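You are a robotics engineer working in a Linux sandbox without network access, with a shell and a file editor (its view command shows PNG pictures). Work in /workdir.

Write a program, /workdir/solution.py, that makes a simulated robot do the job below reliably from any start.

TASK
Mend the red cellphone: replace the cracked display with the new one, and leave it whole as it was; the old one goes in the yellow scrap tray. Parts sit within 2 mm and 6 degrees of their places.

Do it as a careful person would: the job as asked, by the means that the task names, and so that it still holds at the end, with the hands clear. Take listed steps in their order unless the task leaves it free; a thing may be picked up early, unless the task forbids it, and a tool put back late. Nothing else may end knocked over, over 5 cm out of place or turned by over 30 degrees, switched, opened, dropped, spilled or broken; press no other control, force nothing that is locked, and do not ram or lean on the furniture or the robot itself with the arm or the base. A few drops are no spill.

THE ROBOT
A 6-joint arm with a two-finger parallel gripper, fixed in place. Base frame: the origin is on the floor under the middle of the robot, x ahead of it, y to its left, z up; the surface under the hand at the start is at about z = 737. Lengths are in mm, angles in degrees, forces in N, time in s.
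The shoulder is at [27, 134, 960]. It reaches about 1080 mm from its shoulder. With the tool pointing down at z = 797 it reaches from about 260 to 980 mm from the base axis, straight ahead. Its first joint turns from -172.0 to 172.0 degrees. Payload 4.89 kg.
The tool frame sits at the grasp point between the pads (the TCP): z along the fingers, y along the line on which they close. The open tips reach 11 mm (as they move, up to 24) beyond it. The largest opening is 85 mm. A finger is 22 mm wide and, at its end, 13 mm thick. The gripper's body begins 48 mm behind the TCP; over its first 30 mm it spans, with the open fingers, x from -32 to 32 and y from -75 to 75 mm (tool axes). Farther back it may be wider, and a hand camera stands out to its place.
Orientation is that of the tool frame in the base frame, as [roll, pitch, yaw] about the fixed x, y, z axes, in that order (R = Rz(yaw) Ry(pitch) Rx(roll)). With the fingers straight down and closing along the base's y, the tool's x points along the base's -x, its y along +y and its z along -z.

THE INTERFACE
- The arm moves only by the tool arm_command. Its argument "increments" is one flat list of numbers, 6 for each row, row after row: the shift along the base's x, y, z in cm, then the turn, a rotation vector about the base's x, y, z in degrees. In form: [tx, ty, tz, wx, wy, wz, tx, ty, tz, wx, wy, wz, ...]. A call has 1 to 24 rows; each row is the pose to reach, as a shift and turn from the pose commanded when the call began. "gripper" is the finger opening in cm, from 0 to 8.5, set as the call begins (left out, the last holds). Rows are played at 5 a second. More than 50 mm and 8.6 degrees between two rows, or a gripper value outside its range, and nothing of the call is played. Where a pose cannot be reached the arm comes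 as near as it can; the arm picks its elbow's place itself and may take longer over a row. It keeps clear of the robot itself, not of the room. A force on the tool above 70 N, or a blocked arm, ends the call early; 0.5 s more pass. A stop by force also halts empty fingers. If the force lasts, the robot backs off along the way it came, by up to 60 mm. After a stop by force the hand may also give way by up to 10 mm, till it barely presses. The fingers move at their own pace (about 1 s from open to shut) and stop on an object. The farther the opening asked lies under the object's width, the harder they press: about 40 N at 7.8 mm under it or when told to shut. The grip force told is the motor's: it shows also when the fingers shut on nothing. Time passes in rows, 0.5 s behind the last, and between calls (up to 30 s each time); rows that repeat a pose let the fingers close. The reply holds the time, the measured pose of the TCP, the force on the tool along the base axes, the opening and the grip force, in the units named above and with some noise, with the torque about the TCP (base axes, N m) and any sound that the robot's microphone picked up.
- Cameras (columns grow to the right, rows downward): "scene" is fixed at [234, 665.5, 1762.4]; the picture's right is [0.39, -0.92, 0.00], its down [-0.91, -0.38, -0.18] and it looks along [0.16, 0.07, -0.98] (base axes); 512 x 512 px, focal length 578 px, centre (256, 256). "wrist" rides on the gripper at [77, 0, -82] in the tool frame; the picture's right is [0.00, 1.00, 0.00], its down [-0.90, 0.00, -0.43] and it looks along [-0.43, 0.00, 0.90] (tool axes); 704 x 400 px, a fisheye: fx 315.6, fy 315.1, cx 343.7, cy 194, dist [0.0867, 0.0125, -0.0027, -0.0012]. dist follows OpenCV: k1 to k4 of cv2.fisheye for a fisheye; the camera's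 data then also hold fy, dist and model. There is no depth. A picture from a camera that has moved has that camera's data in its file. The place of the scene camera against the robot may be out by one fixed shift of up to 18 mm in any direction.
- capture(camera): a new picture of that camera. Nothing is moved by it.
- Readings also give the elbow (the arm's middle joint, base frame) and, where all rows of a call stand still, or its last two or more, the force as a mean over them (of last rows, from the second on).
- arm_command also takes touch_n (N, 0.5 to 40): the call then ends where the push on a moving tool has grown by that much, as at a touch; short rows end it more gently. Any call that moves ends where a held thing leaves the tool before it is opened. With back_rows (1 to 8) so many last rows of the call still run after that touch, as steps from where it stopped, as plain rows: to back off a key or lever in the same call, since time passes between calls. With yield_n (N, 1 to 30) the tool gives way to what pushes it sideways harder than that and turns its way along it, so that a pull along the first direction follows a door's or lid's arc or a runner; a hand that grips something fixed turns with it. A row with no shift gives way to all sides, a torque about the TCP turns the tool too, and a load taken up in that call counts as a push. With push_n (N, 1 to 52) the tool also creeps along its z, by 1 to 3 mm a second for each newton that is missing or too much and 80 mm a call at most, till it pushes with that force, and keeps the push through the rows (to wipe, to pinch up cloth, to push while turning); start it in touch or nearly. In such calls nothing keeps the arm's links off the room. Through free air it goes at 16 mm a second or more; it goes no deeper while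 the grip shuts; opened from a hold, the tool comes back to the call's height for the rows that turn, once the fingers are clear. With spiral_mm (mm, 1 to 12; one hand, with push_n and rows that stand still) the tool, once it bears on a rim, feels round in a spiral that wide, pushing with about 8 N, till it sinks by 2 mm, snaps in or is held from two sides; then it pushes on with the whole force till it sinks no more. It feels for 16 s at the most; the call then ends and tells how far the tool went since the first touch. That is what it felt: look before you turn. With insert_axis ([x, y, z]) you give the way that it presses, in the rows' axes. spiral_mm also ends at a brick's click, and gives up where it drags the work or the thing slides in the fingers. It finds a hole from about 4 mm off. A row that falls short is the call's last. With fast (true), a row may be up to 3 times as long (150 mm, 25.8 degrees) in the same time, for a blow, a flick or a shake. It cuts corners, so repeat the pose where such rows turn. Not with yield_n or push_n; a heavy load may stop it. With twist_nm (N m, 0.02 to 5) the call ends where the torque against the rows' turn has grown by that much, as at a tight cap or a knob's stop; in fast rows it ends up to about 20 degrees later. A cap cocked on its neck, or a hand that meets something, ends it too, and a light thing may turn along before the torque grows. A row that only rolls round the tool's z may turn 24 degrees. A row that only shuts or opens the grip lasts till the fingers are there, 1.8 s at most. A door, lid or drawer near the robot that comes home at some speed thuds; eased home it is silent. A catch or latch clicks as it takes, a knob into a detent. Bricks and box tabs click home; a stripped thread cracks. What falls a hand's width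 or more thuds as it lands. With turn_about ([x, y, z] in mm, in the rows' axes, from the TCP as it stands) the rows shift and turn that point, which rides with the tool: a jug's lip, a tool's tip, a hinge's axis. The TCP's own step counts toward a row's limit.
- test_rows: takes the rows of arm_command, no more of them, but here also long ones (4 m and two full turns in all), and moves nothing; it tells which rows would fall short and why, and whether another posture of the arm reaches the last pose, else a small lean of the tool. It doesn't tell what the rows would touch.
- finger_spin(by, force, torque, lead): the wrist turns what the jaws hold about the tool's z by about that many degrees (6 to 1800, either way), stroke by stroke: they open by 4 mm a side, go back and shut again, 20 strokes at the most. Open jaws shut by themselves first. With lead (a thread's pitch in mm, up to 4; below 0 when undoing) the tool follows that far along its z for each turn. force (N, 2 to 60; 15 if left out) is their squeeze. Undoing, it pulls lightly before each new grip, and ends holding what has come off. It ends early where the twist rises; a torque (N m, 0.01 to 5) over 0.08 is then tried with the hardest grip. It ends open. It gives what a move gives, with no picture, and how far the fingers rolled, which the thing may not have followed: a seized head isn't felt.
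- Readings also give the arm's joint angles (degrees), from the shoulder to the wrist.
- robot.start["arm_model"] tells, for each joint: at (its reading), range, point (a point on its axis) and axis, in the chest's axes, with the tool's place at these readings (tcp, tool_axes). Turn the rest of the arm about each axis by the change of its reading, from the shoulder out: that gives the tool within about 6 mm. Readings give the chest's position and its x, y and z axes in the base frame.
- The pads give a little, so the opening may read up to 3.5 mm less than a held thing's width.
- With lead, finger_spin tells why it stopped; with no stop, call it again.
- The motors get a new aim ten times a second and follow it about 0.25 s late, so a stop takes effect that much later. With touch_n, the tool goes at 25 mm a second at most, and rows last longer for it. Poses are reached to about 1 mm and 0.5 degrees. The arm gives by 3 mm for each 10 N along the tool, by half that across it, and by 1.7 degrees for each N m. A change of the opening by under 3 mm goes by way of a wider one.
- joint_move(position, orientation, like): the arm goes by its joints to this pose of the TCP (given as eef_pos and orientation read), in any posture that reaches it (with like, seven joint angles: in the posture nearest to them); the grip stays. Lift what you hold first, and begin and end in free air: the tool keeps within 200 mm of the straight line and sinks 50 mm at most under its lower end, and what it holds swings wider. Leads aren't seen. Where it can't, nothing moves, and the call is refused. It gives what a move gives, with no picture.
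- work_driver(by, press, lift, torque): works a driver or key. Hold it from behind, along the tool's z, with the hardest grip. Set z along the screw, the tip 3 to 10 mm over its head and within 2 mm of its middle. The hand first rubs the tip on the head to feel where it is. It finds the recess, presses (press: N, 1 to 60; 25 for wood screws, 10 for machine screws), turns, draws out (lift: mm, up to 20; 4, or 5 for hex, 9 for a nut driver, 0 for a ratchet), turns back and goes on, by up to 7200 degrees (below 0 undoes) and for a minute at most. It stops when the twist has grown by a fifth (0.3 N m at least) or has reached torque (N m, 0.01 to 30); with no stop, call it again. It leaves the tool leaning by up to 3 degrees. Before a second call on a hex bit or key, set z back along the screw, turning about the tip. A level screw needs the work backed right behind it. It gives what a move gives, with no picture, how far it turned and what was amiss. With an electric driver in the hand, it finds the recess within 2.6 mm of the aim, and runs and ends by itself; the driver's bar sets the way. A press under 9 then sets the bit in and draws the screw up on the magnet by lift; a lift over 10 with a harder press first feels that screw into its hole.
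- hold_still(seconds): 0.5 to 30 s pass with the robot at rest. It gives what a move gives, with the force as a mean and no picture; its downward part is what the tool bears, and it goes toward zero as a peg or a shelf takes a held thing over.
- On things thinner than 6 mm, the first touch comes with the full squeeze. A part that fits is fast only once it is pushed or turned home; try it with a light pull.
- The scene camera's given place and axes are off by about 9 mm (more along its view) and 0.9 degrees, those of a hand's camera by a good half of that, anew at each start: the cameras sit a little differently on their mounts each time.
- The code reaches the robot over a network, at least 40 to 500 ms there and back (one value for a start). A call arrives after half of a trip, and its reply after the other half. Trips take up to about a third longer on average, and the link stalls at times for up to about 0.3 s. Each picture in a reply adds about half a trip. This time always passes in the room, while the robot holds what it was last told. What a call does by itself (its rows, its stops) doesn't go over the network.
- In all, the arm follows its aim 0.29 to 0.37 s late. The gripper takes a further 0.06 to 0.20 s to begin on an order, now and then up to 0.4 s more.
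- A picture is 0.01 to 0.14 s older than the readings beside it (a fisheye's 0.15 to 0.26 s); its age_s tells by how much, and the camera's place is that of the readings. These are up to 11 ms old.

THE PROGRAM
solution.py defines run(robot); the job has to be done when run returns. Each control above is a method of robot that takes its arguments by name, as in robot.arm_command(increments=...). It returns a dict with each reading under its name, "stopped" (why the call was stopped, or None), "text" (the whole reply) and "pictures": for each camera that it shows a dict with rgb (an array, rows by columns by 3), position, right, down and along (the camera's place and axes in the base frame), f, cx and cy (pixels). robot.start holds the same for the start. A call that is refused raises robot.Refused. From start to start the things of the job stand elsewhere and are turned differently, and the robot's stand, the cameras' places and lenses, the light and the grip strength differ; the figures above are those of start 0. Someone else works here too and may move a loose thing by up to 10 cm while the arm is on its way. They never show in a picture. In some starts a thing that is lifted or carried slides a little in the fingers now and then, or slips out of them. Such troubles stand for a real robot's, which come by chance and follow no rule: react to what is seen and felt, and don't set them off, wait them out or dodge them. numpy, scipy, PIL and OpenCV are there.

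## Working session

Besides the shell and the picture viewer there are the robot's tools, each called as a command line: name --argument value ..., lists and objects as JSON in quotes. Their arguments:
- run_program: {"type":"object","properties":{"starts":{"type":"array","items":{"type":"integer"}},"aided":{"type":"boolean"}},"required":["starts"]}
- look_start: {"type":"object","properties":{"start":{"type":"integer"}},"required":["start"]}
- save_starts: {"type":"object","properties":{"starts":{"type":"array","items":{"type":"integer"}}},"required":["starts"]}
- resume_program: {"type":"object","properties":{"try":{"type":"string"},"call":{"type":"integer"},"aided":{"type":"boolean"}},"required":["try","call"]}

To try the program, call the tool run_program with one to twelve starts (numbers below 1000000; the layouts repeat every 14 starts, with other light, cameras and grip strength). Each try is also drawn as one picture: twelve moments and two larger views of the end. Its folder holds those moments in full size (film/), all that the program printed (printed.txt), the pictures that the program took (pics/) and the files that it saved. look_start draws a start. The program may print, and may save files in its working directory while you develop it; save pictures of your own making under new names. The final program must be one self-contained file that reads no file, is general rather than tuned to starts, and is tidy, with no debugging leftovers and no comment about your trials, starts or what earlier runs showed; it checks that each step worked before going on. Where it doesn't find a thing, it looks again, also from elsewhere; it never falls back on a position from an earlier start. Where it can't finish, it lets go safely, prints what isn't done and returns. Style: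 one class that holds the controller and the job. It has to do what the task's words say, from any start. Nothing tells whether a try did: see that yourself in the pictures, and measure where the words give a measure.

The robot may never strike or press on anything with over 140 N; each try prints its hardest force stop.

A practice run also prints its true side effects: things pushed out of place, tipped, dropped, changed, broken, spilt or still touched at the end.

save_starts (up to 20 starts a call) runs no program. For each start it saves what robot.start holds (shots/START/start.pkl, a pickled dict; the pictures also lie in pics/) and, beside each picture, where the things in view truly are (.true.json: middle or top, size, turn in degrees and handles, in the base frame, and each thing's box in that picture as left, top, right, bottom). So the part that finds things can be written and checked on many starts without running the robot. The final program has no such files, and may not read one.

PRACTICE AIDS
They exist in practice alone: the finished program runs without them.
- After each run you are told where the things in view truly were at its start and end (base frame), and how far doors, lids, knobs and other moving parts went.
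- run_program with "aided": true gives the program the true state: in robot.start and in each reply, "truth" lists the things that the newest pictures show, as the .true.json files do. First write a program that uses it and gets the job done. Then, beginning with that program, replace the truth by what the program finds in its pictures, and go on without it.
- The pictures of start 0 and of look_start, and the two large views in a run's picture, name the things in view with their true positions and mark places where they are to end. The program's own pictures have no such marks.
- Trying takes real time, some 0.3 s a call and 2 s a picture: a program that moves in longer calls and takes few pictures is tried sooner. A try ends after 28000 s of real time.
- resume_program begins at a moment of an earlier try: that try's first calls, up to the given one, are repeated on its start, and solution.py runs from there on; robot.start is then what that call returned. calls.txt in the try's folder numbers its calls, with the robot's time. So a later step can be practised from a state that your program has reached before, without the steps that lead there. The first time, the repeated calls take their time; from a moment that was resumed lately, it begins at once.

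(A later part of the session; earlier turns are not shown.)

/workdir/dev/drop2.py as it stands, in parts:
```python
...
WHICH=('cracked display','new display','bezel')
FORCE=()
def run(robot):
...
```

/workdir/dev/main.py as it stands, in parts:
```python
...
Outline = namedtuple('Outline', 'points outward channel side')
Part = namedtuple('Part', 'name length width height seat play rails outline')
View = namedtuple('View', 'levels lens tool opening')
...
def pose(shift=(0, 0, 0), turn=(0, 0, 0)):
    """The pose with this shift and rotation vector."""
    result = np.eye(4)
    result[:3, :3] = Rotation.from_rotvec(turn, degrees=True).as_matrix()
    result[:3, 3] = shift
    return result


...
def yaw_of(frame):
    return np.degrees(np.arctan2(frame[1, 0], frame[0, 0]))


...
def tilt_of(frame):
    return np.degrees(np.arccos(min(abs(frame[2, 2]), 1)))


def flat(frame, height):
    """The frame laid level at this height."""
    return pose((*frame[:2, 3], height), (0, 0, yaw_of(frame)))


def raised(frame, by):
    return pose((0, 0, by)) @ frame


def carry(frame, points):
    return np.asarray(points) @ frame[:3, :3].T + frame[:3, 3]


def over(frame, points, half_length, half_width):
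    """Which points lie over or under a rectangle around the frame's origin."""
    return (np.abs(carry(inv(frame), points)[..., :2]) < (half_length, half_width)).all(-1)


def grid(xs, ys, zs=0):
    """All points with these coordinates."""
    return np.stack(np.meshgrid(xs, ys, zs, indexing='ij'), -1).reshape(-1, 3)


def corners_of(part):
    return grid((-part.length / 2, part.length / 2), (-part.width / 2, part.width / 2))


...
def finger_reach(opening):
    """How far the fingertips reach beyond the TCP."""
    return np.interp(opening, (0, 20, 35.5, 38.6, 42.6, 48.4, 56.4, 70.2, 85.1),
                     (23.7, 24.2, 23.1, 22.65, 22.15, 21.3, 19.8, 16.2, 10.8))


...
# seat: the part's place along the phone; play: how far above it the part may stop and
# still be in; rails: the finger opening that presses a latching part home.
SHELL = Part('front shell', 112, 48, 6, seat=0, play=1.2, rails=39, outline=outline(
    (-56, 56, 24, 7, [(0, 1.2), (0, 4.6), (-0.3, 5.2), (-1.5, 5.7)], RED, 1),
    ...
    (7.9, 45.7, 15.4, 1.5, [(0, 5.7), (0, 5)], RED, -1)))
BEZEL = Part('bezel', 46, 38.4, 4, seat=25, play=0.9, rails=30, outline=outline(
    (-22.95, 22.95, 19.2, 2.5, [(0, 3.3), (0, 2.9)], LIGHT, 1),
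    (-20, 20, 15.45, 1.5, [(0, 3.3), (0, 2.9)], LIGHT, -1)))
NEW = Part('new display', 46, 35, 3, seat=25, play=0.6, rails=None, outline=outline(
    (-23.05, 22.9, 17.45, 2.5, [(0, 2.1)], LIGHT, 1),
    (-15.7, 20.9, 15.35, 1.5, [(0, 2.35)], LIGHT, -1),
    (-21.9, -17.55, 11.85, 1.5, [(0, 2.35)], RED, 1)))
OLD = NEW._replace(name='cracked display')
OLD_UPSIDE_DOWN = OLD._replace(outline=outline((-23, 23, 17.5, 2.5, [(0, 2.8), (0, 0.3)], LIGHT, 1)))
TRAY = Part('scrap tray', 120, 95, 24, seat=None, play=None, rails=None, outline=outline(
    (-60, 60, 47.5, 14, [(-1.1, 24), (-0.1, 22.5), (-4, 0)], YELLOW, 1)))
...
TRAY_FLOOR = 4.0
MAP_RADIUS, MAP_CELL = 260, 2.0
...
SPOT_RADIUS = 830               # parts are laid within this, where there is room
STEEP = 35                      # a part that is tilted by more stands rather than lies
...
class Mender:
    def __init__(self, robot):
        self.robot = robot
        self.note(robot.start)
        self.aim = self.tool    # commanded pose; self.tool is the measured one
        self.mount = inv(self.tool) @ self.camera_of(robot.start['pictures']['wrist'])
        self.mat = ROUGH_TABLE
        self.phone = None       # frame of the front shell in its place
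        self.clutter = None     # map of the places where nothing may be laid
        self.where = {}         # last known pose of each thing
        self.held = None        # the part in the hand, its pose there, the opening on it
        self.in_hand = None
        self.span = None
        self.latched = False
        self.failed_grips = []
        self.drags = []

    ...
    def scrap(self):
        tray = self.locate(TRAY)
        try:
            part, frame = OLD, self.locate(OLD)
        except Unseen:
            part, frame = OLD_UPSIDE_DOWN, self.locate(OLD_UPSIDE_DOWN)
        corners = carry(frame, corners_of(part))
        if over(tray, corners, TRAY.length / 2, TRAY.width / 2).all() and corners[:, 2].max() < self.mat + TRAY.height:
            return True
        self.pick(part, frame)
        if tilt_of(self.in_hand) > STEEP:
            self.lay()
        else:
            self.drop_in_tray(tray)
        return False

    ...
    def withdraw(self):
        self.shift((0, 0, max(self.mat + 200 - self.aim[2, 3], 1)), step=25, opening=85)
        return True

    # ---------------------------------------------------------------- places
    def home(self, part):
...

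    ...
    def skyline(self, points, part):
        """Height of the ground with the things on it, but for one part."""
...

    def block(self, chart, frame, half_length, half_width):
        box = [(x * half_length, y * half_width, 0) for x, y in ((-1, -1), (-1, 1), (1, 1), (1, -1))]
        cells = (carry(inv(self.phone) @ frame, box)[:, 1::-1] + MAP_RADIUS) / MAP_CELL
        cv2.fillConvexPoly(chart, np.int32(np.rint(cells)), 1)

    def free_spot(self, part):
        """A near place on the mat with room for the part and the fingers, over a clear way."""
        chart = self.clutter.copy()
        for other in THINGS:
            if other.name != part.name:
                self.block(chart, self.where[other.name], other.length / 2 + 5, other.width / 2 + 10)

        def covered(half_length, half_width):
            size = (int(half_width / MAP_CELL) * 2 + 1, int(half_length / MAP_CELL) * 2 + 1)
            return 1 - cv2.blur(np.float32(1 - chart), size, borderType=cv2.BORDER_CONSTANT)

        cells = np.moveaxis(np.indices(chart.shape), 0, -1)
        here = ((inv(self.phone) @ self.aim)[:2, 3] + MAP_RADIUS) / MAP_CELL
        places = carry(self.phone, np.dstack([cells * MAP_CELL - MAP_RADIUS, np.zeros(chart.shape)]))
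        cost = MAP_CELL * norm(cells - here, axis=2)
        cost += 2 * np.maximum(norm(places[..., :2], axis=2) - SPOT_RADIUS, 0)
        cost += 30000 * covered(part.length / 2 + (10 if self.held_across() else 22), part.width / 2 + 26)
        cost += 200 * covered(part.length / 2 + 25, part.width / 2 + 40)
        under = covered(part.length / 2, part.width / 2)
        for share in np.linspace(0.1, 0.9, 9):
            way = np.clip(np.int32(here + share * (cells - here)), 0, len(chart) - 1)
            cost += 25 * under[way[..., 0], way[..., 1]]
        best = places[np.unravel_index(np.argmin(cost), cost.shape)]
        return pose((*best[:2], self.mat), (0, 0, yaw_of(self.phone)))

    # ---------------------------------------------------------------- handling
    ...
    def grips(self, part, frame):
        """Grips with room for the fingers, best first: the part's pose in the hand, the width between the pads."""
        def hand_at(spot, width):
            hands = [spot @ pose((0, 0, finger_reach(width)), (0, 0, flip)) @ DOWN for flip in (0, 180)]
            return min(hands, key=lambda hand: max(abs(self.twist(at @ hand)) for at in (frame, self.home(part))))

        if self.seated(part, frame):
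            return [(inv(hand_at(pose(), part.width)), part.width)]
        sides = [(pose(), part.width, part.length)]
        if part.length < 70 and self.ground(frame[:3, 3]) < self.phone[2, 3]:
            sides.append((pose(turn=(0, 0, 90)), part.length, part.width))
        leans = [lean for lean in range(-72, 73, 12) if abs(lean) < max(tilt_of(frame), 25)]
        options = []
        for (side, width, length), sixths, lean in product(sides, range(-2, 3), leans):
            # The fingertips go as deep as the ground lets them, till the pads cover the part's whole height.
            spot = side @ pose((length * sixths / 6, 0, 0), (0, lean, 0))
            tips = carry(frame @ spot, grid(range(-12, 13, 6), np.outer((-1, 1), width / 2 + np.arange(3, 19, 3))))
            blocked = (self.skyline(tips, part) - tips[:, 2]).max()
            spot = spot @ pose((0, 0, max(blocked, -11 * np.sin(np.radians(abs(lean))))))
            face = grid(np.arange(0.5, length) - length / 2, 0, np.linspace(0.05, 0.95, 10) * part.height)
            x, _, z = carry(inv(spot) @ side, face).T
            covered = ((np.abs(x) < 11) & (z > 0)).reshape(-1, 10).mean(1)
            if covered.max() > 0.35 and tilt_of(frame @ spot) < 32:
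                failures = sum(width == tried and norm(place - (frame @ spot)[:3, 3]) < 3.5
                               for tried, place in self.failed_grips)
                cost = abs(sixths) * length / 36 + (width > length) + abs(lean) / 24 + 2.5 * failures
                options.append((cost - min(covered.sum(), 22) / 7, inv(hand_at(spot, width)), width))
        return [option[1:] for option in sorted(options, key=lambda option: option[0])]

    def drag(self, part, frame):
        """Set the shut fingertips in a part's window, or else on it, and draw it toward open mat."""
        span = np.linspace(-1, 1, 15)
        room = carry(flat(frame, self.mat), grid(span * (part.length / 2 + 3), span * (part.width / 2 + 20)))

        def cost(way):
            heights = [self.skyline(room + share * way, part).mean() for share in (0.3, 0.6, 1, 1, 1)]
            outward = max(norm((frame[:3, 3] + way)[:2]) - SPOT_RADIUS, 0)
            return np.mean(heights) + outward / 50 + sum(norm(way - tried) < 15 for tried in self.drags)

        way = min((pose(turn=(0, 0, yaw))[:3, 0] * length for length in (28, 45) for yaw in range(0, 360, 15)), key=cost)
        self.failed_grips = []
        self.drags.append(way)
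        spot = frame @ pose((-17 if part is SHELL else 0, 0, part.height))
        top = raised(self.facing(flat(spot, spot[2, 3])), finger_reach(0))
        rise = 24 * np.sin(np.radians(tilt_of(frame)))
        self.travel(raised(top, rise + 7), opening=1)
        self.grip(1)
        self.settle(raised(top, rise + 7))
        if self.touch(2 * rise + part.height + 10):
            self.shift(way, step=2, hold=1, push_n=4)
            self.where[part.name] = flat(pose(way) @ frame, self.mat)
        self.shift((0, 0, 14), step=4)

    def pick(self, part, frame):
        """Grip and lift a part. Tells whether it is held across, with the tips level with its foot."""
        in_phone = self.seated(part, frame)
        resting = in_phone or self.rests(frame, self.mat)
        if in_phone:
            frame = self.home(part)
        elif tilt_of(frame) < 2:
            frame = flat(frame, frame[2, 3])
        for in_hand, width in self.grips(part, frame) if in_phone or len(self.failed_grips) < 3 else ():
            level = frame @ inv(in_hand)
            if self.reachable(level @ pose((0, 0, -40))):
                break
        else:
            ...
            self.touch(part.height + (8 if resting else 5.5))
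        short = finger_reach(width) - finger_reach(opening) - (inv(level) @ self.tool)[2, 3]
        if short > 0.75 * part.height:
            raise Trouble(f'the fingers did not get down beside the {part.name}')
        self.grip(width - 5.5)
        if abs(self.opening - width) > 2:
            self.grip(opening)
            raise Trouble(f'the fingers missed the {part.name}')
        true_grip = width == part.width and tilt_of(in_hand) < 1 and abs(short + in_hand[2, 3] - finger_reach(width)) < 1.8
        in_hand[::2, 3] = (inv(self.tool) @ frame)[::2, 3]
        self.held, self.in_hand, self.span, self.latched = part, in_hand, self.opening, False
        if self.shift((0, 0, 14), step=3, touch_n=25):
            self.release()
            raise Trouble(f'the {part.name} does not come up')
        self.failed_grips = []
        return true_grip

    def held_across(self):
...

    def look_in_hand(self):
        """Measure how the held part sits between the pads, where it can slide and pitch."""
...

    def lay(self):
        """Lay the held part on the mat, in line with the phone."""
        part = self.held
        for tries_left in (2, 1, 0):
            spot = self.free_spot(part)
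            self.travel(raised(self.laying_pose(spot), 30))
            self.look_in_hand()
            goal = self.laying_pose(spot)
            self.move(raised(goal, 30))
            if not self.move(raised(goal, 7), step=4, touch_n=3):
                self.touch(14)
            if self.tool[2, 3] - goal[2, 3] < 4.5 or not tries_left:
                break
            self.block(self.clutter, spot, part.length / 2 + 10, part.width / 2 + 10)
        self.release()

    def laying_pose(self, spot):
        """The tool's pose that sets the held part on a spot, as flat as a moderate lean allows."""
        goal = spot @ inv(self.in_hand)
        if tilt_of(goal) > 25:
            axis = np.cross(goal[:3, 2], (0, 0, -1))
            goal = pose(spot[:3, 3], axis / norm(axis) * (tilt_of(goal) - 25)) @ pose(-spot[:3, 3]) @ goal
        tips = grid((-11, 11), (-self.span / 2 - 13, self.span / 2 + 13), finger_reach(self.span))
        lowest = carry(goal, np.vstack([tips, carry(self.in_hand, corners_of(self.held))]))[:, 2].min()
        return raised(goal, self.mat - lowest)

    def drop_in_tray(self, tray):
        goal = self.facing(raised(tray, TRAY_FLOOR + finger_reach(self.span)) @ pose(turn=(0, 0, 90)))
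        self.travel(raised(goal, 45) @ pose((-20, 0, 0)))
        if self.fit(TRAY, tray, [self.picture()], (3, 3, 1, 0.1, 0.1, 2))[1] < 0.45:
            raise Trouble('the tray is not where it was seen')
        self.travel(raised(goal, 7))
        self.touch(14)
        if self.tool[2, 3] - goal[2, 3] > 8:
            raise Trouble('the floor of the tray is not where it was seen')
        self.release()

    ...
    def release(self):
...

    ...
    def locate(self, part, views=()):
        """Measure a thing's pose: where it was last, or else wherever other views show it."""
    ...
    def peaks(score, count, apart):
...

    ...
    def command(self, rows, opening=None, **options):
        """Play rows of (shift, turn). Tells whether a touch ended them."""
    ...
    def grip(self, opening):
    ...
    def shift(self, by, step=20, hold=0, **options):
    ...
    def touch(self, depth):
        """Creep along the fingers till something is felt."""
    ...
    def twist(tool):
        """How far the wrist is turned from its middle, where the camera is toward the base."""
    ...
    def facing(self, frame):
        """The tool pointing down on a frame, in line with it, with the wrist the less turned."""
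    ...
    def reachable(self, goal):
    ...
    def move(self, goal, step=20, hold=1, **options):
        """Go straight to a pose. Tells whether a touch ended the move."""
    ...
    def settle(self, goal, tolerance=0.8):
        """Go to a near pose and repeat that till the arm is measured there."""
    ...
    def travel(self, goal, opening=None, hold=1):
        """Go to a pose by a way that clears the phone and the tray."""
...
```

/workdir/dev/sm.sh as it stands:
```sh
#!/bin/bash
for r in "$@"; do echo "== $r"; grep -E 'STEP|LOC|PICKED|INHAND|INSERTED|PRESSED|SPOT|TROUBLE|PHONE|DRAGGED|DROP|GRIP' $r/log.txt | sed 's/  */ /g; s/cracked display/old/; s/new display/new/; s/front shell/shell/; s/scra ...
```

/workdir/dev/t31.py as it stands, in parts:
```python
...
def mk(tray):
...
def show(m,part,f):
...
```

```bash
cd /workdir && python - <<'EOF'
s=open('dev/main.py').read()
s=s.replace("""        cost += 2 * np.maximum(norm(places[..., :2], axis=2) - SPOT_RADIUS, 0)
""","""        cost += np.maximum(norm(places[..., :2], axis=2) - SPOT_RADIUS, 0) ** 2 / 15
""")
s=s.replace("""        best = places[np.unravel_index(np.argmin(cost), cost.shape)]
        return pose((*best[:2], self.mat), (0, 0, yaw_of(self.phone)))
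""","""        for cell in self.peaks(cost.max() - cost, 30, 20 / MAP_CELL):
            spot = pose((*places[cell][:2], self.mat), (0, 0, yaw_of(self.phone)))
            if self.reachable(raised(self.laying_pose(spot), 45)):
                return spot
        return flat(self.aim @ self.in_hand, self.mat)
""")
old=s[s.index("    def lay(self"):s.index("    def laying_pose(self")]
new='''    def lay(self):
        """Lay the held part on the mat, in line with the phone."""
        part = self.held
        for _ in range(3):
            spot, clutter = self.free_spot(part), self.clutter.copy()
            self.block(self.clutter, spot, part.length / 2, part.width / 2)   # stays barred if it doesn't serve
            self.travel(raised(self.laying_pose(spot), 30))
            self.look_in_hand()
            goal = self.laying_pose(spot)
            self.move(raised(goal, 30))
            if not self.move(raised(goal, 7), step=4, touch_n=3):
                self.touch(14)
            if self.tool[2, 3] - goal[2, 3] < 4.5:
                self.clutter = clutter
                break
        self.release()

'''
s=s.replace(old,new)
old=s[s.index("        try:\n            part, frame = OLD, self.locate(OLD)"):s.index("        if tilt_of(self.in_hand) > STEEP:")]
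new='''        try:
            frame = self.locate(self.old)
        except Unseen:
            self.old = OLD_UPSIDE_DOWN if self.old is OLD else OLD
            frame = self.locate(self.old)
        corners = carry(frame, corners_of(OLD))
        if over(tray, corners, TRAY.length / 2, TRAY.width / 2).all() and corners[:, 2].max() < self.mat + TRAY.height:
            return True
        self.pick(self.old, frame)
'''
s=s.replace(old,new)
s=s.replace("""        self.held = None        # the part""","""        self.old = OLD          # the cracked display, as it was last seen
        self.held = None        # the part""")
s=s.replace("""        self.shift((0, 0, max(self.mat + 200 - self.aim[2, 3], 1)), step=25, opening=85)
        return True
""","""        x, y, z = self.aim[:3, 3]
        inward = min(SPOT_RADIUS / np.hypot(x, y) - 1, 0)
        self.shift((x * inward, y * inward, max(self.mat + 200 - z, 1)), step=25, opening=85)
        return True
""")
open('dev/main.py','w').write(s)
EOF
awk 'length>120{print FILENAME": "FNR": "length}' dev/main.py; sed -i 's/SALT=0/SALT=1/' dev/drop2.py; sed -i "s/WHICH=.*/WHICH=('cracked display','new display','bezel','front shell')/" dev/drop2.py; cat dev/main.py dev/debug.py dev/drop2.py > solution.py
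```

```text
dev/main.py: 291: 122
dev/main.py: 409: 121
dev/main.py: 457: 123
```

run_program --starts '[39,41,42,44,45,46,48,49]' --aided true

```text
start 39: the program ran to its end; ended at 634 s after 373 calls; force stops 0; side effects: none; picture: runs/026_start39/film.png
truly, at the start (base frame, mm): keypad middle [323.0, 700.0, 762.0], turned -90.0 degrees; new display middle [312.0, 811.0, 745.0], turned -117.0 degrees; cellphone body middle [350.0, 700.0, 756.0], turned -90.0 degrees; red front shell middle [350.0, 700.0, 762.0], turned -90.0 degrees; cracked display middle [375.0, 700.0, 761.0], turned -90.0 degrees; scrap top [492.0, 622.0, 741.0], turned -89.0 degrees
truly, at the end (base frame, mm): keypad middle [323.0, 700.0, 762.0], turned -90.0 degrees; new display middle [406.0, 639.0, 738.0], turned -90.0 degrees; cellphone body middle [350.0, 700.0, 756.0], turned -90.0 degrees; display bezel middle [493.0, 733.0, 739.0], turned -90.0 degrees; red front shell middle [398.0, 787.0, 740.0], turned -88.0 degrees; cracked display middle [493.0, 621.0, 742.0], turned -89.0 degrees; scrap top [492.0, 622.0, 741.0], turned -89.0 degrees; yellow scrap tray middle [492.0, 622.0, 749.0], turned -89.0 degrees; pink cloth middle [534.0, 363.0, 752.0]; orange cloth middle [349.0, 309.0, 749.0]; leaflet middle [744.0, 631.0, 868.0], turned -98.0 degrees
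take the front shell off: test drop of front shell
take the front shell off: the front shell had to be drawn clear
take the bezel off: test drop of bezel
take the cracked display out: test drop of cracked display
fit the new display: test drop of new display
fit the new display: the new display had to be drawn clear
fit the new display: the new display had to be drawn clear
fit the new display: the new display had to be drawn clear
fit the new display: the new display had to be drawn clear
fit the new display: the new display had to be drawn clear
fit the new display: the new display had to be drawn clear
fit the new display: the new display had to be drawn clear
fit the new display: the new display had to be drawn clear
fit the new display: the new display had to be drawn clear
fit the new display: the new display had to be drawn clear
fit the new display: the new display had to be drawn clear
fit the new display: the new display had to be drawn clear
fit the new display: the new display had to be drawn clear
fit the new display: the new display had to be drawn clear
fit the new display: the new display had to be drawn clear
Not done: fit the new display; fit the bezel; fit the front shell; have the cracked display lie in the scrap tray

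start 41: the program ran to its end; ended at 515 s after 328 calls; force stops 0; side effects: none; picture: runs/026_start41/film.png
truly, at the start (base frame, mm): keypad middle [323.0, 700.0, 762.0], turned -90.0 degrees; new display middle [287.0, 826.0, 744.0], turned -60.0 degrees; cellphone body middle [350.0, 700.0, 756.0], turned -90.0 degrees; display bezel middle [375.0, 700.0, 761.0], turned -90.0 degrees; red front shell middle [350.0, 700.0, 762.0], turned -90.0 degrees; cracked display middle [375.0, 700.0, 761.0], turned -90.0 degrees; scrap top [492.0, 664.0, 741.0], turned -101.0 degrees; pink cloth middle [534.0, 363.0, 752.0]; yellow neck ring middle [552.0, 193.0, 740.0], turned -90.0 degrees; mist pump middle [555.0, 115.0, 749.0], turned 174.0 degrees; orange cloth middle [349.0, 309.0, 749.0]; purple bottle middle [552.0, 25.0, 787.0], turned -90.0 degrees; leaflet middle [724.0, 25.0, 868.0], turned -90.0 degrees
truly, at the end (base frame, mm): keypad middle [324.0, 700.0, 762.0], turned -90.0 degrees; new display middle [375.0, 700.0, 761.0], turned -90.0 degrees; cellphone body middle [350.0, 700.0, 756.0], turned -90.0 degrees; display bezel middle [375.0, 700.0, 761.0], turned -90.0 degrees; red front shell middle [350.0, 700.0, 762.0], turned -90.0 degrees; cracked display middle [494.0, 664.0, 742.0], turned -102.0 degrees; scrap top [494.0, 664.0, 741.0], turned -102.0 degrees; yellow scrap tray middle [494.0, 664.0, 749.0], turned -102.0 degrees; leaflet middle [719.0, 752.0, 868.0], turned -90.0 degrees; pink cloth middle [534.0, 363.0, 752.0]; orange cloth middle [349.0, 309.0, 749.0]
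take the front shell off: test drop of front shell
take the front shell off: the front shell had to be drawn clear
take the bezel off: test drop of bezel
take the cracked display out: test drop of cracked display
take the cracked display out: something is in the way
fit the new display: test drop of new display
The phone is mended and the cracked display is in the tray.

start 42: the program ran to its end; ended at 1736 s after 697 calls; force stops 0; side effects: none; picture: runs/026_start42/film.png
truly, at the start (base frame, mm): keypad middle [323.0, 700.0, 762.0], turned -90.0 degrees; new display middle [278.0, 832.0, 743.0], turned -76.0 degrees; cellphone body middle [350.0, 700.0, 756.0], turned -90.0 degrees; red front shell middle [350.0, 700.0, 762.0], turned -90.0 degrees; cracked display middle [375.0, 700.0, 761.0], turned -90.0 degrees; scrap top [452.0, 572.0, 741.0], turned -85.0 degrees; yellow scrap tray middle [452.0, 572.0, 749.0], turned -85.0 degrees; orange cloth middle [349.0, 309.0, 749.0]; pink cloth middle [533.0, 363.0, 752.0]
truly, at the end (base frame, mm): keypad middle [323.0, 700.0, 762.0], turned -90.0 degrees; new display middle [468.0, 685.0, 738.0], turned -91.0 degrees; cellphone body middle [350.0, 700.0, 756.0], turned -90.0 degrees; display bezel middle [382.0, 786.0, 739.0], turned -91.0 degrees; red front shell middle [332.0, 605.0, 740.0], turned -59.0 degrees; cracked display middle [452.0, 570.0, 742.0], turned -84.0 degrees; scrap top [452.0, 571.0, 741.0], turned -84.0 degrees; yellow scrap tray middle [452.0, 571.0, 749.0], turned -84.0 degrees; leaflet middle [764.0, 693.0, 868.0], turned -91.0 degrees
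take the front shell off: test drop of front shell
take the front shell off: the front shell had to be drawn clear
take the front shell off: the front shell had to be drawn clear
take the bezel off: test drop of bezel
take the bezel off: the fingers missed the bezel
take the bezel off: the fingers missed the bezel
take the cracked display out: test drop of cracked display
take the cracked display out: something is in the way
fit the new display: test drop of new display
fit the new display: the new display is not to be seen
fit the new display: the new display is not to be seen
fit the new display: the new display is not to be seen
fit the new display: the new display is not to be seen
fit the new display: the new display is not to be seen
fit the new display: the new display is not to be seen
fit the new display: the new display is not to be seen
fit the new display: the new display is not to be seen
fit the new display: the new display is not to be seen
fit the new display: the new display is not to be seen
fit the new display: the new display is not to be seen
fit the new display: the new display is not to be seen
fit the new display: the new display is not to be seen
fit the new display: the new display is not to be seen
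Not done: fit the new display; fit the bezel; fit the front shell; have the cracked display lie in the scrap tray

start 44: the program ran to its end; ended at 674 s after 404 calls; force stops 0; side effects: none; picture: runs/026_start44/film.png
truly, at the start (base frame, mm): keypad middle [323.0, 700.0, 762.0], turned -90.0 degrees; new display middle [324.0, 808.0, 744.0], turned -53.0 degrees; cellphone body middle [350.0, 700.0, 756.0], turned -90.0 degrees; red front shell middle [350.0, 700.0, 762.0], turned -90.0 degrees; cracked display middle [375.0, 700.0, 761.0], turned -90.0 degrees; scrap top [402.0, 580.0, 741.0], turned -105.0 degrees; orange cloth middle [349.0, 309.0, 749.0]; pink cloth middle [533.0, 363.0, 752.0]; yellow neck ring middle [552.0, 193.0, 740.0], turned -90.0 degrees; mist pump middle [555.0, 116.0, 749.0], turned 174.0 degrees; purple bottle middle [552.0, 25.0, 787.0], turned -90.0 degrees; yellow scrap tray middle [402.0, 580.0, 749.0], turned -105.0 degrees
truly, at the end (base frame, mm): keypad middle [323.0, 700.0, 762.0], turned -90.0 degrees; new display middle [374.0, 700.0, 761.0], turned -90.0 degrees; cellphone body middle [350.0, 700.0, 756.0], turned -90.0 degrees; display bezel middle [375.0, 700.0, 761.0], turned -90.0 degrees; red front shell middle [350.0, 700.0, 762.0], turned -91.0 degrees; cracked display middle [403.0, 579.0, 742.0], turned -105.0 degrees; scrap top [402.0, 580.0, 741.0], turned -105.0 degrees; yellow scrap tray middle [402.0, 580.0, 749.0], turned -105.0 degrees; pink cloth middle [533.0, 363.0, 752.0]; orange cloth middle [349.0, 309.0, 749.0]; leaflet middle [764.0, 719.0, 868.0], turned -88.0 degrees; yellow neck ring middle [552.0, 193.0, 740.0], turned -90.0 degrees
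take the front shell off: test drop of front shell
take the front shell off: the fingers did not get down beside the front shell
take the bezel off: test drop of bezel
take the cracked display out: test drop of cracked display
fit the new display: test drop of new display
The phone is mended and the cracked display is in the tray.

start 45: the program ran to its end; ended at 674 s after 388 calls; force stops 0; side effects: none; picture: runs/026_start45/film.png
truly, at the start (base frame, mm): keypad middle [323.0, 700.0, 762.0], turned -90.0 degrees; new display middle [325.0, 829.0, 745.0], turned -90.0 degrees; cellphone body middle [350.0, 700.0, 756.0], turned -90.0 degrees; red front shell middle [350.0, 700.0, 762.0], turned -90.0 degrees; cracked display middle [375.0, 700.0, 761.0], turned -90.0 degrees; scrap top [346.0, 565.0, 741.0], turned -96.0 degrees; orange cloth middle [349.0, 309.0, 749.0]; pink cloth middle [534.0, 363.0, 752.0]; yellow neck ring middle [552.0, 193.0, 740.0], turned -90.0 degrees; mist pump middle [555.0, 115.0, 749.0], turned 174.0 degrees; purple bottle middle [552.0, 25.0, 787.0], turned -90.0 degrees
truly, at the end (base frame, mm): keypad middle [323.0, 700.0, 762.0], turned -90.0 degrees; new display middle [375.0, 700.0, 761.0], turned -90.0 degrees; cellphone body middle [350.0, 700.0, 756.0], turned -90.0 degrees; red front shell middle [350.0, 700.0, 762.0], turned -91.0 degrees; cracked display middle [344.0, 537.0, 742.0], turned 1.0 degrees; scrap top [345.0, 536.0, 741.0], turned -89.0 degrees; yellow scrap tray middle [345.0, 536.0, 749.0], turned -89.0 degrees; pink cloth middle [534.0, 363.0, 752.0]; orange cloth middle [349.0, 309.0, 749.0]; leaflet middle [731.0, 678.0, 868.0], turned -79.0 degrees
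take the front shell off: test drop of front shell
take the front shell off: the front shell had to be drawn clear
take the front shell off: the front shell had to be drawn clear
take the front shell off: the front shell had to be drawn clear
take the bezel off: test drop of bezel
take the cracked display out: test drop of cracked display
fit the new display: test drop of new display
The phone is mended and the cracked display is in the tray.

start 46: the program ran to its end; ended at 811 s after 476 calls; force stops 0; side effects: none; picture: runs/026_start46/film.png
truly, at the start (base frame, mm): keypad middle [323.0, 700.0, 762.0], turned -90.0 degrees; new display middle [312.0, 844.0, 743.0], turned -100.0 degrees; cellphone body middle [350.0, 700.0, 756.0], turned -90.0 degrees; red front shell middle [350.0, 700.0, 762.0], turned -90.0 degrees; cracked display middle [375.0, 700.0, 761.0], turned -90.0 degrees; scrap top [492.0, 608.0, 741.0], turned -88.0 degrees; yellow scrap tray middle [492.0, 608.0, 749.0], turned -88.0 degrees; orange cloth middle [349.0, 309.0, 749.0]; pink cloth middle [534.0, 363.0, 752.0]; leaflet middle [703.0, 688.0, 868.0], turned -94.0 degrees; yellow neck ring middle [552.0, 193.0, 740.0], turned -90.0 degrees
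truly, at the end (base frame, mm): keypad middle [323.0, 700.0, 762.0], turned -90.0 degrees; new display middle [312.0, 844.0, 743.0], turned -100.0 degrees; cellphone body middle [350.0, 700.0, 756.0], turned -90.0 degrees; display bezel middle [506.0, 721.0, 739.0], turned -90.0 degrees; red front shell middle [412.0, 780.0, 740.0], turned -108.0 degrees; cracked display middle [408.0, 634.0, 738.0], turned -87.0 degrees; scrap top [492.0, 608.0, 741.0], turned -88.0 degrees; yellow scrap tray middle [492.0, 608.0, 749.0], turned -88.0 degrees; leaflet middle [703.0, 688.0, 868.0], turned -94.0 degrees; pink cloth middle [534.0, 363.0, 752.0]; orange cloth middle [349.0, 309.0, 749.0]
take the front shell off: test drop of front shell
take the front shell off: the front shell had to be drawn clear
take the front shell off: the front shell had to be drawn clear
take the front shell off: the front shell had to be drawn clear
take the front shell off: the front shell had to be drawn clear
take the front shell off: the front shell had to be drawn clear
take the bezel off: test drop of bezel
take the cracked display out: test drop of cracked display
take the cracked display out: the cracked display had to be drawn clear
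take the cracked display out: the cracked display had to be drawn clear
take the cracked display out: the cracked display had to be drawn clear
take the cracked display out: the cracked display had to be drawn clear
take the cracked display out: the cracked display had to be drawn clear
take the cracked display out: the cracked display had to be drawn clear
take the cracked display out: the cracked display had to be drawn clear
take the cracked display out: the cracked display had to be drawn clear
take the cracked display out: the cracked display had to be drawn clear
take the cracked display out: the cracked display had to be drawn clear
take the cracked display out: the cracked display had to be drawn clear
take the cracked display out: the cracked display had to be drawn clear
take the cracked display out: the cracked display had to be drawn clear
take the cracked display out: the cracked display had to be drawn clear
take the cracked display out: the cracked display had to be drawn clear
Not done: take the cracked display out; fit the new display; fit the bezel; fit the front shell; have the cracked display lie in the scrap tray

start 48: the program ran to its end; ended at 648 s after 411 calls; force stops 0; side effects: none; picture: runs/026_start48/film.png
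truly, at the start (base frame, mm): keypad middle [323.0, 700.0, 762.0], turned -90.0 degrees; new display middle [281.0, 838.0, 743.0], turned -60.0 degrees; cellphone body middle [350.0, 700.0, 756.0], turned -90.0 degrees; red front shell middle [350.0, 700.0, 762.0], turned -90.0 degrees; cracked display middle [375.0, 700.0, 761.0], turned -90.0 degrees; scrap top [495.0, 609.0, 741.0], turned -86.0 degrees
truly, at the end (base frame, mm): keypad middle [323.0, 700.0, 762.0], turned -90.0 degrees; new display middle [375.0, 700.0, 761.0], turned -90.0 degrees; cellphone body middle [350.0, 700.0, 756.0], turned -90.0 degrees; display bezel middle [375.0, 700.0, 761.0], turned -90.0 degrees; red front shell middle [350.0, 700.0, 762.0], turned -90.0 degrees; cracked display middle [496.0, 610.0, 742.0], turned -87.0 degrees; scrap top [496.0, 611.0, 741.0], turned -86.0 degrees; yellow scrap tray middle [496.0, 611.0, 749.0], turned -86.0 degrees; leaflet middle [713.0, 712.0, 868.0], turned -90.0 degrees; pink cloth middle [534.0, 363.0, 752.0]; orange cloth middle [349.0, 309.0, 749.0]; yellow neck ring middle [552.0, 193.0, 740.0], turned -90.0 degrees
take the front shell off: test drop of front shell
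take the bezel off: test drop of bezel
take the cracked display out: test drop of cracked display
take the cracked display out: something is in the way
fit the new display: test drop of new display
fit the front shell: the front shell had to be drawn clear
fit the front shell: the fingers did not get down beside the front shell
fit the front shell: the fingers did not get down beside the front shell
The phone is mended and the cracked display is in the tray.

start 49: the program ran to its end; ended at 563 s after 371 calls; force stops 0; side effects: none; picture: runs/026_start49/film.png
truly, at the start (base frame, mm): keypad middle [323.0, 700.0, 762.0], turned -90.0 degrees; new display middle [322.0, 822.0, 746.0], turned -92.0 degrees; cellphone body middle [350.0, 700.0, 756.0], turned -90.0 degrees; red front shell middle [350.0, 700.0, 762.0], turned -90.0 degrees; cracked display middle [375.0, 700.0, 761.0], turned -90.0 degrees; scrap top [480.0, 598.0, 741.0], turned -83.0 degrees; orange cloth middle [349.0, 309.0, 749.0]; pink cloth middle [534.0, 363.0, 752.0]; yellow scrap tray middle [480.0, 598.0, 749.0], turned -83.0 degrees
truly, at the end (base frame, mm): keypad middle [323.0, 700.0, 762.0], turned -90.0 degrees; new display middle [375.0, 700.0, 761.0], turned -90.0 degrees; cellphone body middle [350.0, 700.0, 756.0], turned -90.0 degrees; display bezel middle [375.0, 700.0, 761.0], turned -90.0 degrees; red front shell middle [350.0, 700.0, 762.0], turned -90.0 degrees; cracked display middle [481.0, 597.0, 742.0], turned -83.0 degrees; scrap top [481.0, 598.0, 741.0], turned -83.0 degrees; yellow scrap tray middle [481.0, 598.0, 749.0], turned -83.0 degrees; pink cloth middle [534.0, 363.0, 752.0]; leaflet middle [779.0, 664.0, 868.0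], turned -89.0 degrees; orange cloth middle [349.0, 309.0, 749.0]; yellow neck ring middle [552.0, 193.0, 740.0], turned -90.0 degrees
take the front shell off: test drop of front shell
take the bezel off: test drop of bezel
take the bezel off: the fingers did not get down beside the bezel
take the cracked display out: test drop of cracked display
fit the new display: the new display slipped out of the fingers
fit the front shell: the front shell had to be drawn clear
fit the front shell: the fingers did not get down beside the front shell
fit the front shell: the fingers did not get down beside the front shell
The phone is mended and the cracked display is in the tray.
```

```bash
cd /workdir; grep -E 'PIC ' runs/026_start42/log.txt | tail -1 | cut -c1-90; dev/sm.sh runs/026_start42 | grep -A1 'DROP new'; for s in 45 46; do dev/sm.sh runs/026_start$s | grep -vE 'SPOT|INHAND|TROUBLE' | sed -n '/DROP/,/STEP/p' | head -13| cut -c1-90; echo; done;  for s in 48 49; do dev/sm.sh runs/026_start$s | grep -vE 'SPOT|INHAND' | sed -n '/STEP fit the shell/,/PICKED/p' | cut -c1-90; echo; done
```

```text
  PIC 275 [('new d', [468.0, 685.0, 738.0], -91.0, 180), ('displ', [382.0, 786.0, 739.0], 
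 DROP new [418.79 686.2 771.88 0. 0. 0. ]
 TROUBLE test drop of new
 DROP shell [349.97 657.1 773.01 -0. 0.3 0.1 ]
 LOC shell [350.41 655.19 747.24 27.21 -0.06 -0.04] q0.44 81.6
 DRAGGED [-22.5 -38.97 0. ]
 LOC shell [349.8 654.32 747.42 26.47 0.03 -0.15] q0.48 107.3
 DRAGGED [ 22.5 -38.97 0. ]
 LOC shell [365.2 646.41 745.4 20.36 0.09 0.78] q0.44 136.0
 DRAGGED [ 38.97 -22.5 0. ]
 LOC shell [401.52 628.65 737.01 -0. 0. 1.88] q1.00 162.2
STEP take the bezel off 162.2 cpu 14
 DROP bezel [407.87 705.5 772.61 -0. 0. 0.1 ]
 LOC bezel [443.87 704.8 741.38 2.67 18.82 -20.65] q0.87 188.8
 GRIP 10 38.4 [ 0. -0. 0.] [ 0. 0. 22.68]
 PICKED True

 DROP shell [365.99 744.02 771.68 0.3 0.1 -0.1 ]
 LOC shell [365.66 747.75 747.34 -26.47 0.8 -3.79] q0.44 75.5
 DRAGGED [11.65 43.47 0. ]
 LOC shell [367.06 748.2 745.64 -22.33 0.58 -2.74] q0.48 97.3
 DRAGGED [-22.5 38.97 0. ]
 LOC shell [367.5 747.93 745.82 -22.41 0.67 -2.82] q0.42 125.9
 DRAGGED [31.82 31.82 0. ]
 LOC shell [391.43 750.85 745.34 -22.12 0.55 -3.29] q0.48 147.3
 DRAGGED [ 0. 28. 0.]
 LOC shell [392.22 770.65 743.08 -16.05 2.24 -18.06] q0.42 167.7
 DRAGGED [24.25 14. 0. ]
 LOC shell [411.64 780.04 736.88 0. 0. -18.1 ] q0.99 189.4
STEP take the bezel off 189.4 cpu 16

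STEP fit the shell 513.9 cpu 39
 LOC shell [339.02 768.14 736.91 -0. 0. -1.88] q0.98 517.8
 DRAGGED [-38.97 22.5 0. ]
 TROUBLE the shell had to be drawn clear
 LOC shell [319.57 783.09 736.91 -0. 0. -2.58] q1.00 542.8
 GRIP 25 48 [ 0. -0. 0.] [ 0. 0. 21.36]
 TROUBLE the fingers did not get down beside the shell
 LOC shell [319.54 783.27 736.91 -0. 0. -2.64] q1.00 553.7
 GRIP 25 48 [ 0. -0. 0.] [ 0. 0. 21.36]
 TROUBLE the fingers did not get down beside the shell
 LOC shell [319.45 783.25 736.91 -0. 0. -2.67] q1.00 566.2
 GRIP 25 48 [ 0. -24. 0.] [ 0. 0. 26.24]
 PICKED False

STEP fit the shell 427.2 cpu 31
 LOC shell [345.81 767.61 737.13 -0. 0. 0.33] q0.94 431.4
 DRAGGED [-38.97 22.5 0. ]
 TROUBLE the shell had to be drawn clear
 LOC shell [326.76 783.56 737.13 -0. 0. 0.03] q0.99 456.1
 GRIP 25 48 [ 0. -0. 0.] [ 0. 0. 21.36]
 TROUBLE the fingers did not get down beside the shell
 LOC shell [326.92 783.31 737.13 -0. 0. 0.02] q1.00 468.7
 GRIP 25 48 [ 0. -0. 0.] [ 0. 0. 21.36]
 TROUBLE the fingers did not get down beside the shell
 LOC shell [327.08 783.28 737.13 -0. 0. 0.01] q1.00 480.6
 GRIP 25 48 [ 0. -24. 0.] [ 0. 0. 26.24]
 PICKED False
```

```bash
cd /workdir && python - <<'EOF'
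s=open('dev/main.py').read()
old=s[s.index("    def drag(self"):s.index("    def pick(self")]
new='''    def drag(self, part, frame):
        """Hook the shut fingertips into a part's window, or behind its edge, and draw it toward open mat."""
        span = np.linspace(-1, 1, 15)
        body = carry(frame, grid(span * part.length / 2, span * part.width / 2, part.height))
        room = carry(flat(frame, self.mat), grid(span * (part.length / 2 + 3), span * (part.width / 2 + 20)))
        options = []
        for quarter, distance in product(range(4), (25, 45)):
            side = frame @ pose((0, 0, part.height - 1), (0, 0, 90 * quarter))
            heading = pose(turn=(0, 0, yaw_of(side)))
            if part.window is None:   # the hand leans back, so that the tips' face bears on the edge
                edge = carry(side, (-(part.length, part.width)[quarter % 2] / 2 - 3, 0, 0))
                tips = pose(edge) @ heading @ pose(turn=(0, -12, 0)) @ pose((11, 0, 0))
            else:
                tips = pose(carry(frame, (part.window, 0, part.height - 1))) @ heading
            way = heading[:3, 0] * distance
            finger = carry(tips, grid((-14, 0), (-13, 0, 13)))
            blocked = max((self.skyline(finger, part) - finger[:, 2]).max(), 0)
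            bumped = max(np.mean(self.skyline(body + share * way, part) > body[:, 2]) for share in (0.5, 1))
            crowded = np.mean(self.skyline(room + way, part)) + 5 * np.mean(self.cluttered(room + way))
            outward = max(norm((frame[:3, 3] + way)[:2]) - SPOT_RADIUS, 0)
            tries = sum(norm(way - tried) < 15 for tried in self.drags)
            options.append((blocked / 3 + 40 * bumped + crowded + outward / 50 + 1.5 * tries, tips, way))
        _, tips, way = min(options, key=lambda option: option[0])
        self.failed_grips = []
        self.drags.append(way)
        rise = body[:, 2].max() + 6 - tips[2, 3]
        hover = self.facing(tips @ pose((0, 0, finger_reach(0) + rise)))
        self.travel(hover, opening=1)
        self.grip(1)
        self.settle(hover)
        if self.touch(rise + tips[2, 3] - self.mat + 4):
            self.command(np.outer(np.linspace(0, 1, 24) ** 2, (*way, 0, 0, 0)), push_n=4)
            self.where[part.name] = flat(pose(way / 2) @ frame, self.mat)
        self.shift((0, 0, 14), step=4)

'''
s=s.replace(old,new)
s=s.replace("'name length width height seat play rails outline'","'name length width height seat play rails window outline'")
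s=s.replace("rails=39, outline","rails=39, window=-20, outline").replace("rails=30, outline","rails=30, window=0, outline").replace("rails=None, outline","rails=None, window=None, outline")
s=s.replace("""# still be in; rails: the finger opening that presses a latching part home.
""","""# still be in; rails: the finger opening that presses a latching part home; window: the
# place along the part where the shut fingers fit through it.
""")
s=s.replace('''    def block(self, chart, frame, half_length, half_width):
        box = [(x * half_length, y * half_width, 0) for x, y in ((-1, -1), (-1, 1), (1, 1), (1, -1))]
        cells = (carry(inv(self.phone) @ frame, box)[:, 1::-1] + MAP_RADIUS) / MAP_CELL
        cv2.fillConvexPoly(chart, np.int32(np.rint(cells)), 1)
''','''    def cells(self, points):
        """Rows and columns of the clutter map at these points."""
        return np.int32(np.rint((carry(inv(self.phone), points)[..., :2] + MAP_RADIUS) / MAP_CELL))

    def cluttered(self, points):
        return self.clutter[tuple(np.clip(self.cells(points), 0, len(self.clutter) - 1).T)]

    def block(self, chart, frame, half_length, half_width):
        box = [(x * half_length, y * half_width, 0) for x, y in ((-1, -1), (-1, 1), (1, 1), (1, -1))]
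        cv2.fillConvexPoly(chart, self.cells(carry(frame, box))[:, ::-1].copy(), 1)
''')
s=s.replace("        here = ((inv(self.phone) @ self.aim)[:2, 3] + MAP_RADIUS) / MAP_CELL\n","        here = self.cells(self.aim[:3, 3])\n")
# finer places along the edge
s=s.replace("""        for (side, width, length), sixths, lean in product(sides, range(-2, 3), leans):
""","""        for (side, width, length), share, lean in product(sides, np.linspace(-0.6, 0.6, 13), leans):
""")
s=s.replace("pose((length * sixths / 6, 0, 0), (0, lean, 0))","pose((length * share, 0, 0), (0, lean, 0))")
s=s.replace("if covered.max() > 0.35 and tilt_of(frame @ spot) < 32:","if covered.max() > 0.35 and covered.sum() > 3 and tilt_of(frame @ spot) < 32:")
s=s.replace("cost = abs(sixths) * length / 36 + (width","cost = abs(share) * length / 6 + (width")
s=s.replace("norm(place - (frame @ spot)[:3, 3]) < 3.5","norm(place - (frame @ spot)[:3, 3]) < 5.5")
s=s.replace("""        true_grip = width == part.width and tilt_of(in_hand) < 1 and abs(short + in_hand[2, 3] - finger_reach(width)) < 1.8
""","""        shallow = short + in_hand[2, 3] - finger_reach(width)
        true_grip = width == part.width and tilt_of(in_hand) < 1 and abs(shallow) < 1.8
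""")
open('dev/main.py','w').write(s)
EOF
cat >> dev/t31.py <<'EOF'
print('corner cases')
m=mk(pose((492,622,737),(0,0,91)))
show(m,NEW,pose((406,639,737)))
m=mk(pose((492,608,737),(0,0,92)))
show(m,OLD,pose((408,634,737),(0,0,3)))
show(m,OLD,pose((404,642,737),(0,0,3)))
EOF
python dev/t31.py | sed -n '/corner/,$p'; python dev/t31.py | grep -v '^   '
```

```text
front shell [329.47 641.   744.08  17.75  -0.11   0.77] 0 0.06s
front shell [345.  650.6 746.2  22.9   0.    0. ] 0 0.09s
front shell [350. 630. 737.   0.   0.   0.] 0 0.07s
front shell [250. 580. 737.   0.   0.   0.] 53 0.09s
bezel [250. 800. 737.   0.   0.   0.] 96 0.16s
new display [312.94 843.46 741.52 -14.02  -1.32 -10.23] 43 0.14s
new display [312.94 843.46 743.6    0.     0.     0.  ] 124 0.15s
cracked display [416.56 649.37 745.    28.93   0.     0.  ] 0 0.10sTraceback (most recent call last):
  File "/workdir/dev/t31.py", line 22, in <module>
    f=m2.sightings(OLD,v,m2.slopes(OLD),50,1)[0]; show(m,OLD,f)
      ~~~~~~~~~~~~^^^^^^^^^^^^^^^^^^^^^^^^^^^
  File "/workdir/dev/main.py", line 785, in sightings
    for plane in planes for guess in self.search(part, view, plane, radius, cell)]
                 ^^^^^^
  File "/workdir/dev/main.py", line 665, in slopes
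    x, y, _ = carry(inv(side), near[:3, 3])
                               ~~~~^^^^^^^
TypeError: tuple indices must be integers or slices, not tuple
Traceback (most recent call last):
  File "/workdir/dev/t31.py", line 22, in <module>
    f=m2.sightings(OLD,v,m2.slopes(OLD),50,1)[0]; show(m,OLD,f)
      ~~~~~~~~~~~~^^^^^^^^^^^^^^^^^^^^^^^^^^^
  File "/workdir/dev/main.py", line 785, in sightings
    for plane in planes for guess in self.search(part, view, plane, radius, cell)]
                 ^^^^^^
  File "/workdir/dev/main.py", line 665, in slopes
    x, y, _ = carry(inv(side), near[:3, 3])
                               ~~~~^^^^^^^
TypeError: tuple indices must be integers or slices, not tuple
```

```bash
cd /workdir && python - <<'EOF'
s=open('dev/main.py').read()
s=s.replace("grid(range(-12, 13, 6), np.outer","grid(np.linspace(-13, 13, 5), np.outer")
s=s.replace("""            tips = carry(frame @ spot, grid(np.linspace(-13, 13, 5), np.outer((-1, 1), width / 2 + np.arange(3, 19, 3))))
""","""            beside = np.outer((-1, 1), width / 2 + np.arange(3, 19, 3))
            tips = carry(frame @ spot, grid(np.linspace(-12.5, 12.5, 5), beside))
""")
s=s.replace("""        true_grip = width == part.width and tilt_of(in_hand) < 1 and abs(shallow) < 1.8
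""","""        true_grip = width == part.width and tilt_of(in_hand) < 1 and abs(shallow) < 1.8 and abs(in_hand[0, 3]) < 12
""")
s=s.replace('''Tells whether it is held across, with the tips level with its foot."""''','''Tells whether it is held across its middle, the tips level with its foot."""''')
s=s.replace("""        if tilt_of(self.in_hand) > STEEP:
            self.lay()
        else:
            self.drop_in_tray(tray)
""","""        self.lay_in_tray(tray)
""")
s=s.replace("        return raised(goal, self.mat - lowest)","        return raised(goal, spot[2, 3] - lowest)")
s=s.replace("""    def drop_in_tray(self, tray):
        goal = self.facing(raised(tray, TRAY_FLOOR + finger_reach(self.span)) @ pose(turn=(0, 0, 90)))
""","""    def lay_in_tray(self, tray):
        floor = raised(tray, TRAY_FLOOR) @ pose(turn=(0, 0, 90 * self.held_across()))
        goal = min((self.laying_pose(floor @ pose(turn=(0, 0, flip))) for flip in (0, 180)),
                   key=lambda tool: abs(self.twist(tool)))
""")
open('dev/main.py','w').write(s)
s=open('dev/t31.py').read()
s='\n'.join(l for l in s.split('\n') if not l.startswith('m2,') and not l.startswith('f=m2'))
open('dev/t31.py','w').write(s)
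s=open('dev/drop2.py').read()
s=s.replace("WHICH=('cracked display','new display','bezel','front shell')","WHICH=('cracked display','new display','front shell')").replace("FORCE=()","FORCE=('cracked display','new display')").replace('u(0,12)','u(4,30)')
open('dev/drop2.py','w').write(s)
EOF
awk 'length>120{print FILENAME": "FNR": "length}' dev/main.py; python dev/t31.py | sed -n '/corner/,$p';cat dev/main.py dev/debug.py dev/drop2.py > solution.py
```

```text
dev/main.py: 289: 122
corner cases
new display [406. 639. 737.   0.   0.   0.] 0 0.07s
cracked display [408. 634. 737.   0.   0.   3.] 0 0.07s
cracked display [404. 642. 737.   0.   0.   3.] 0 0.07s
```

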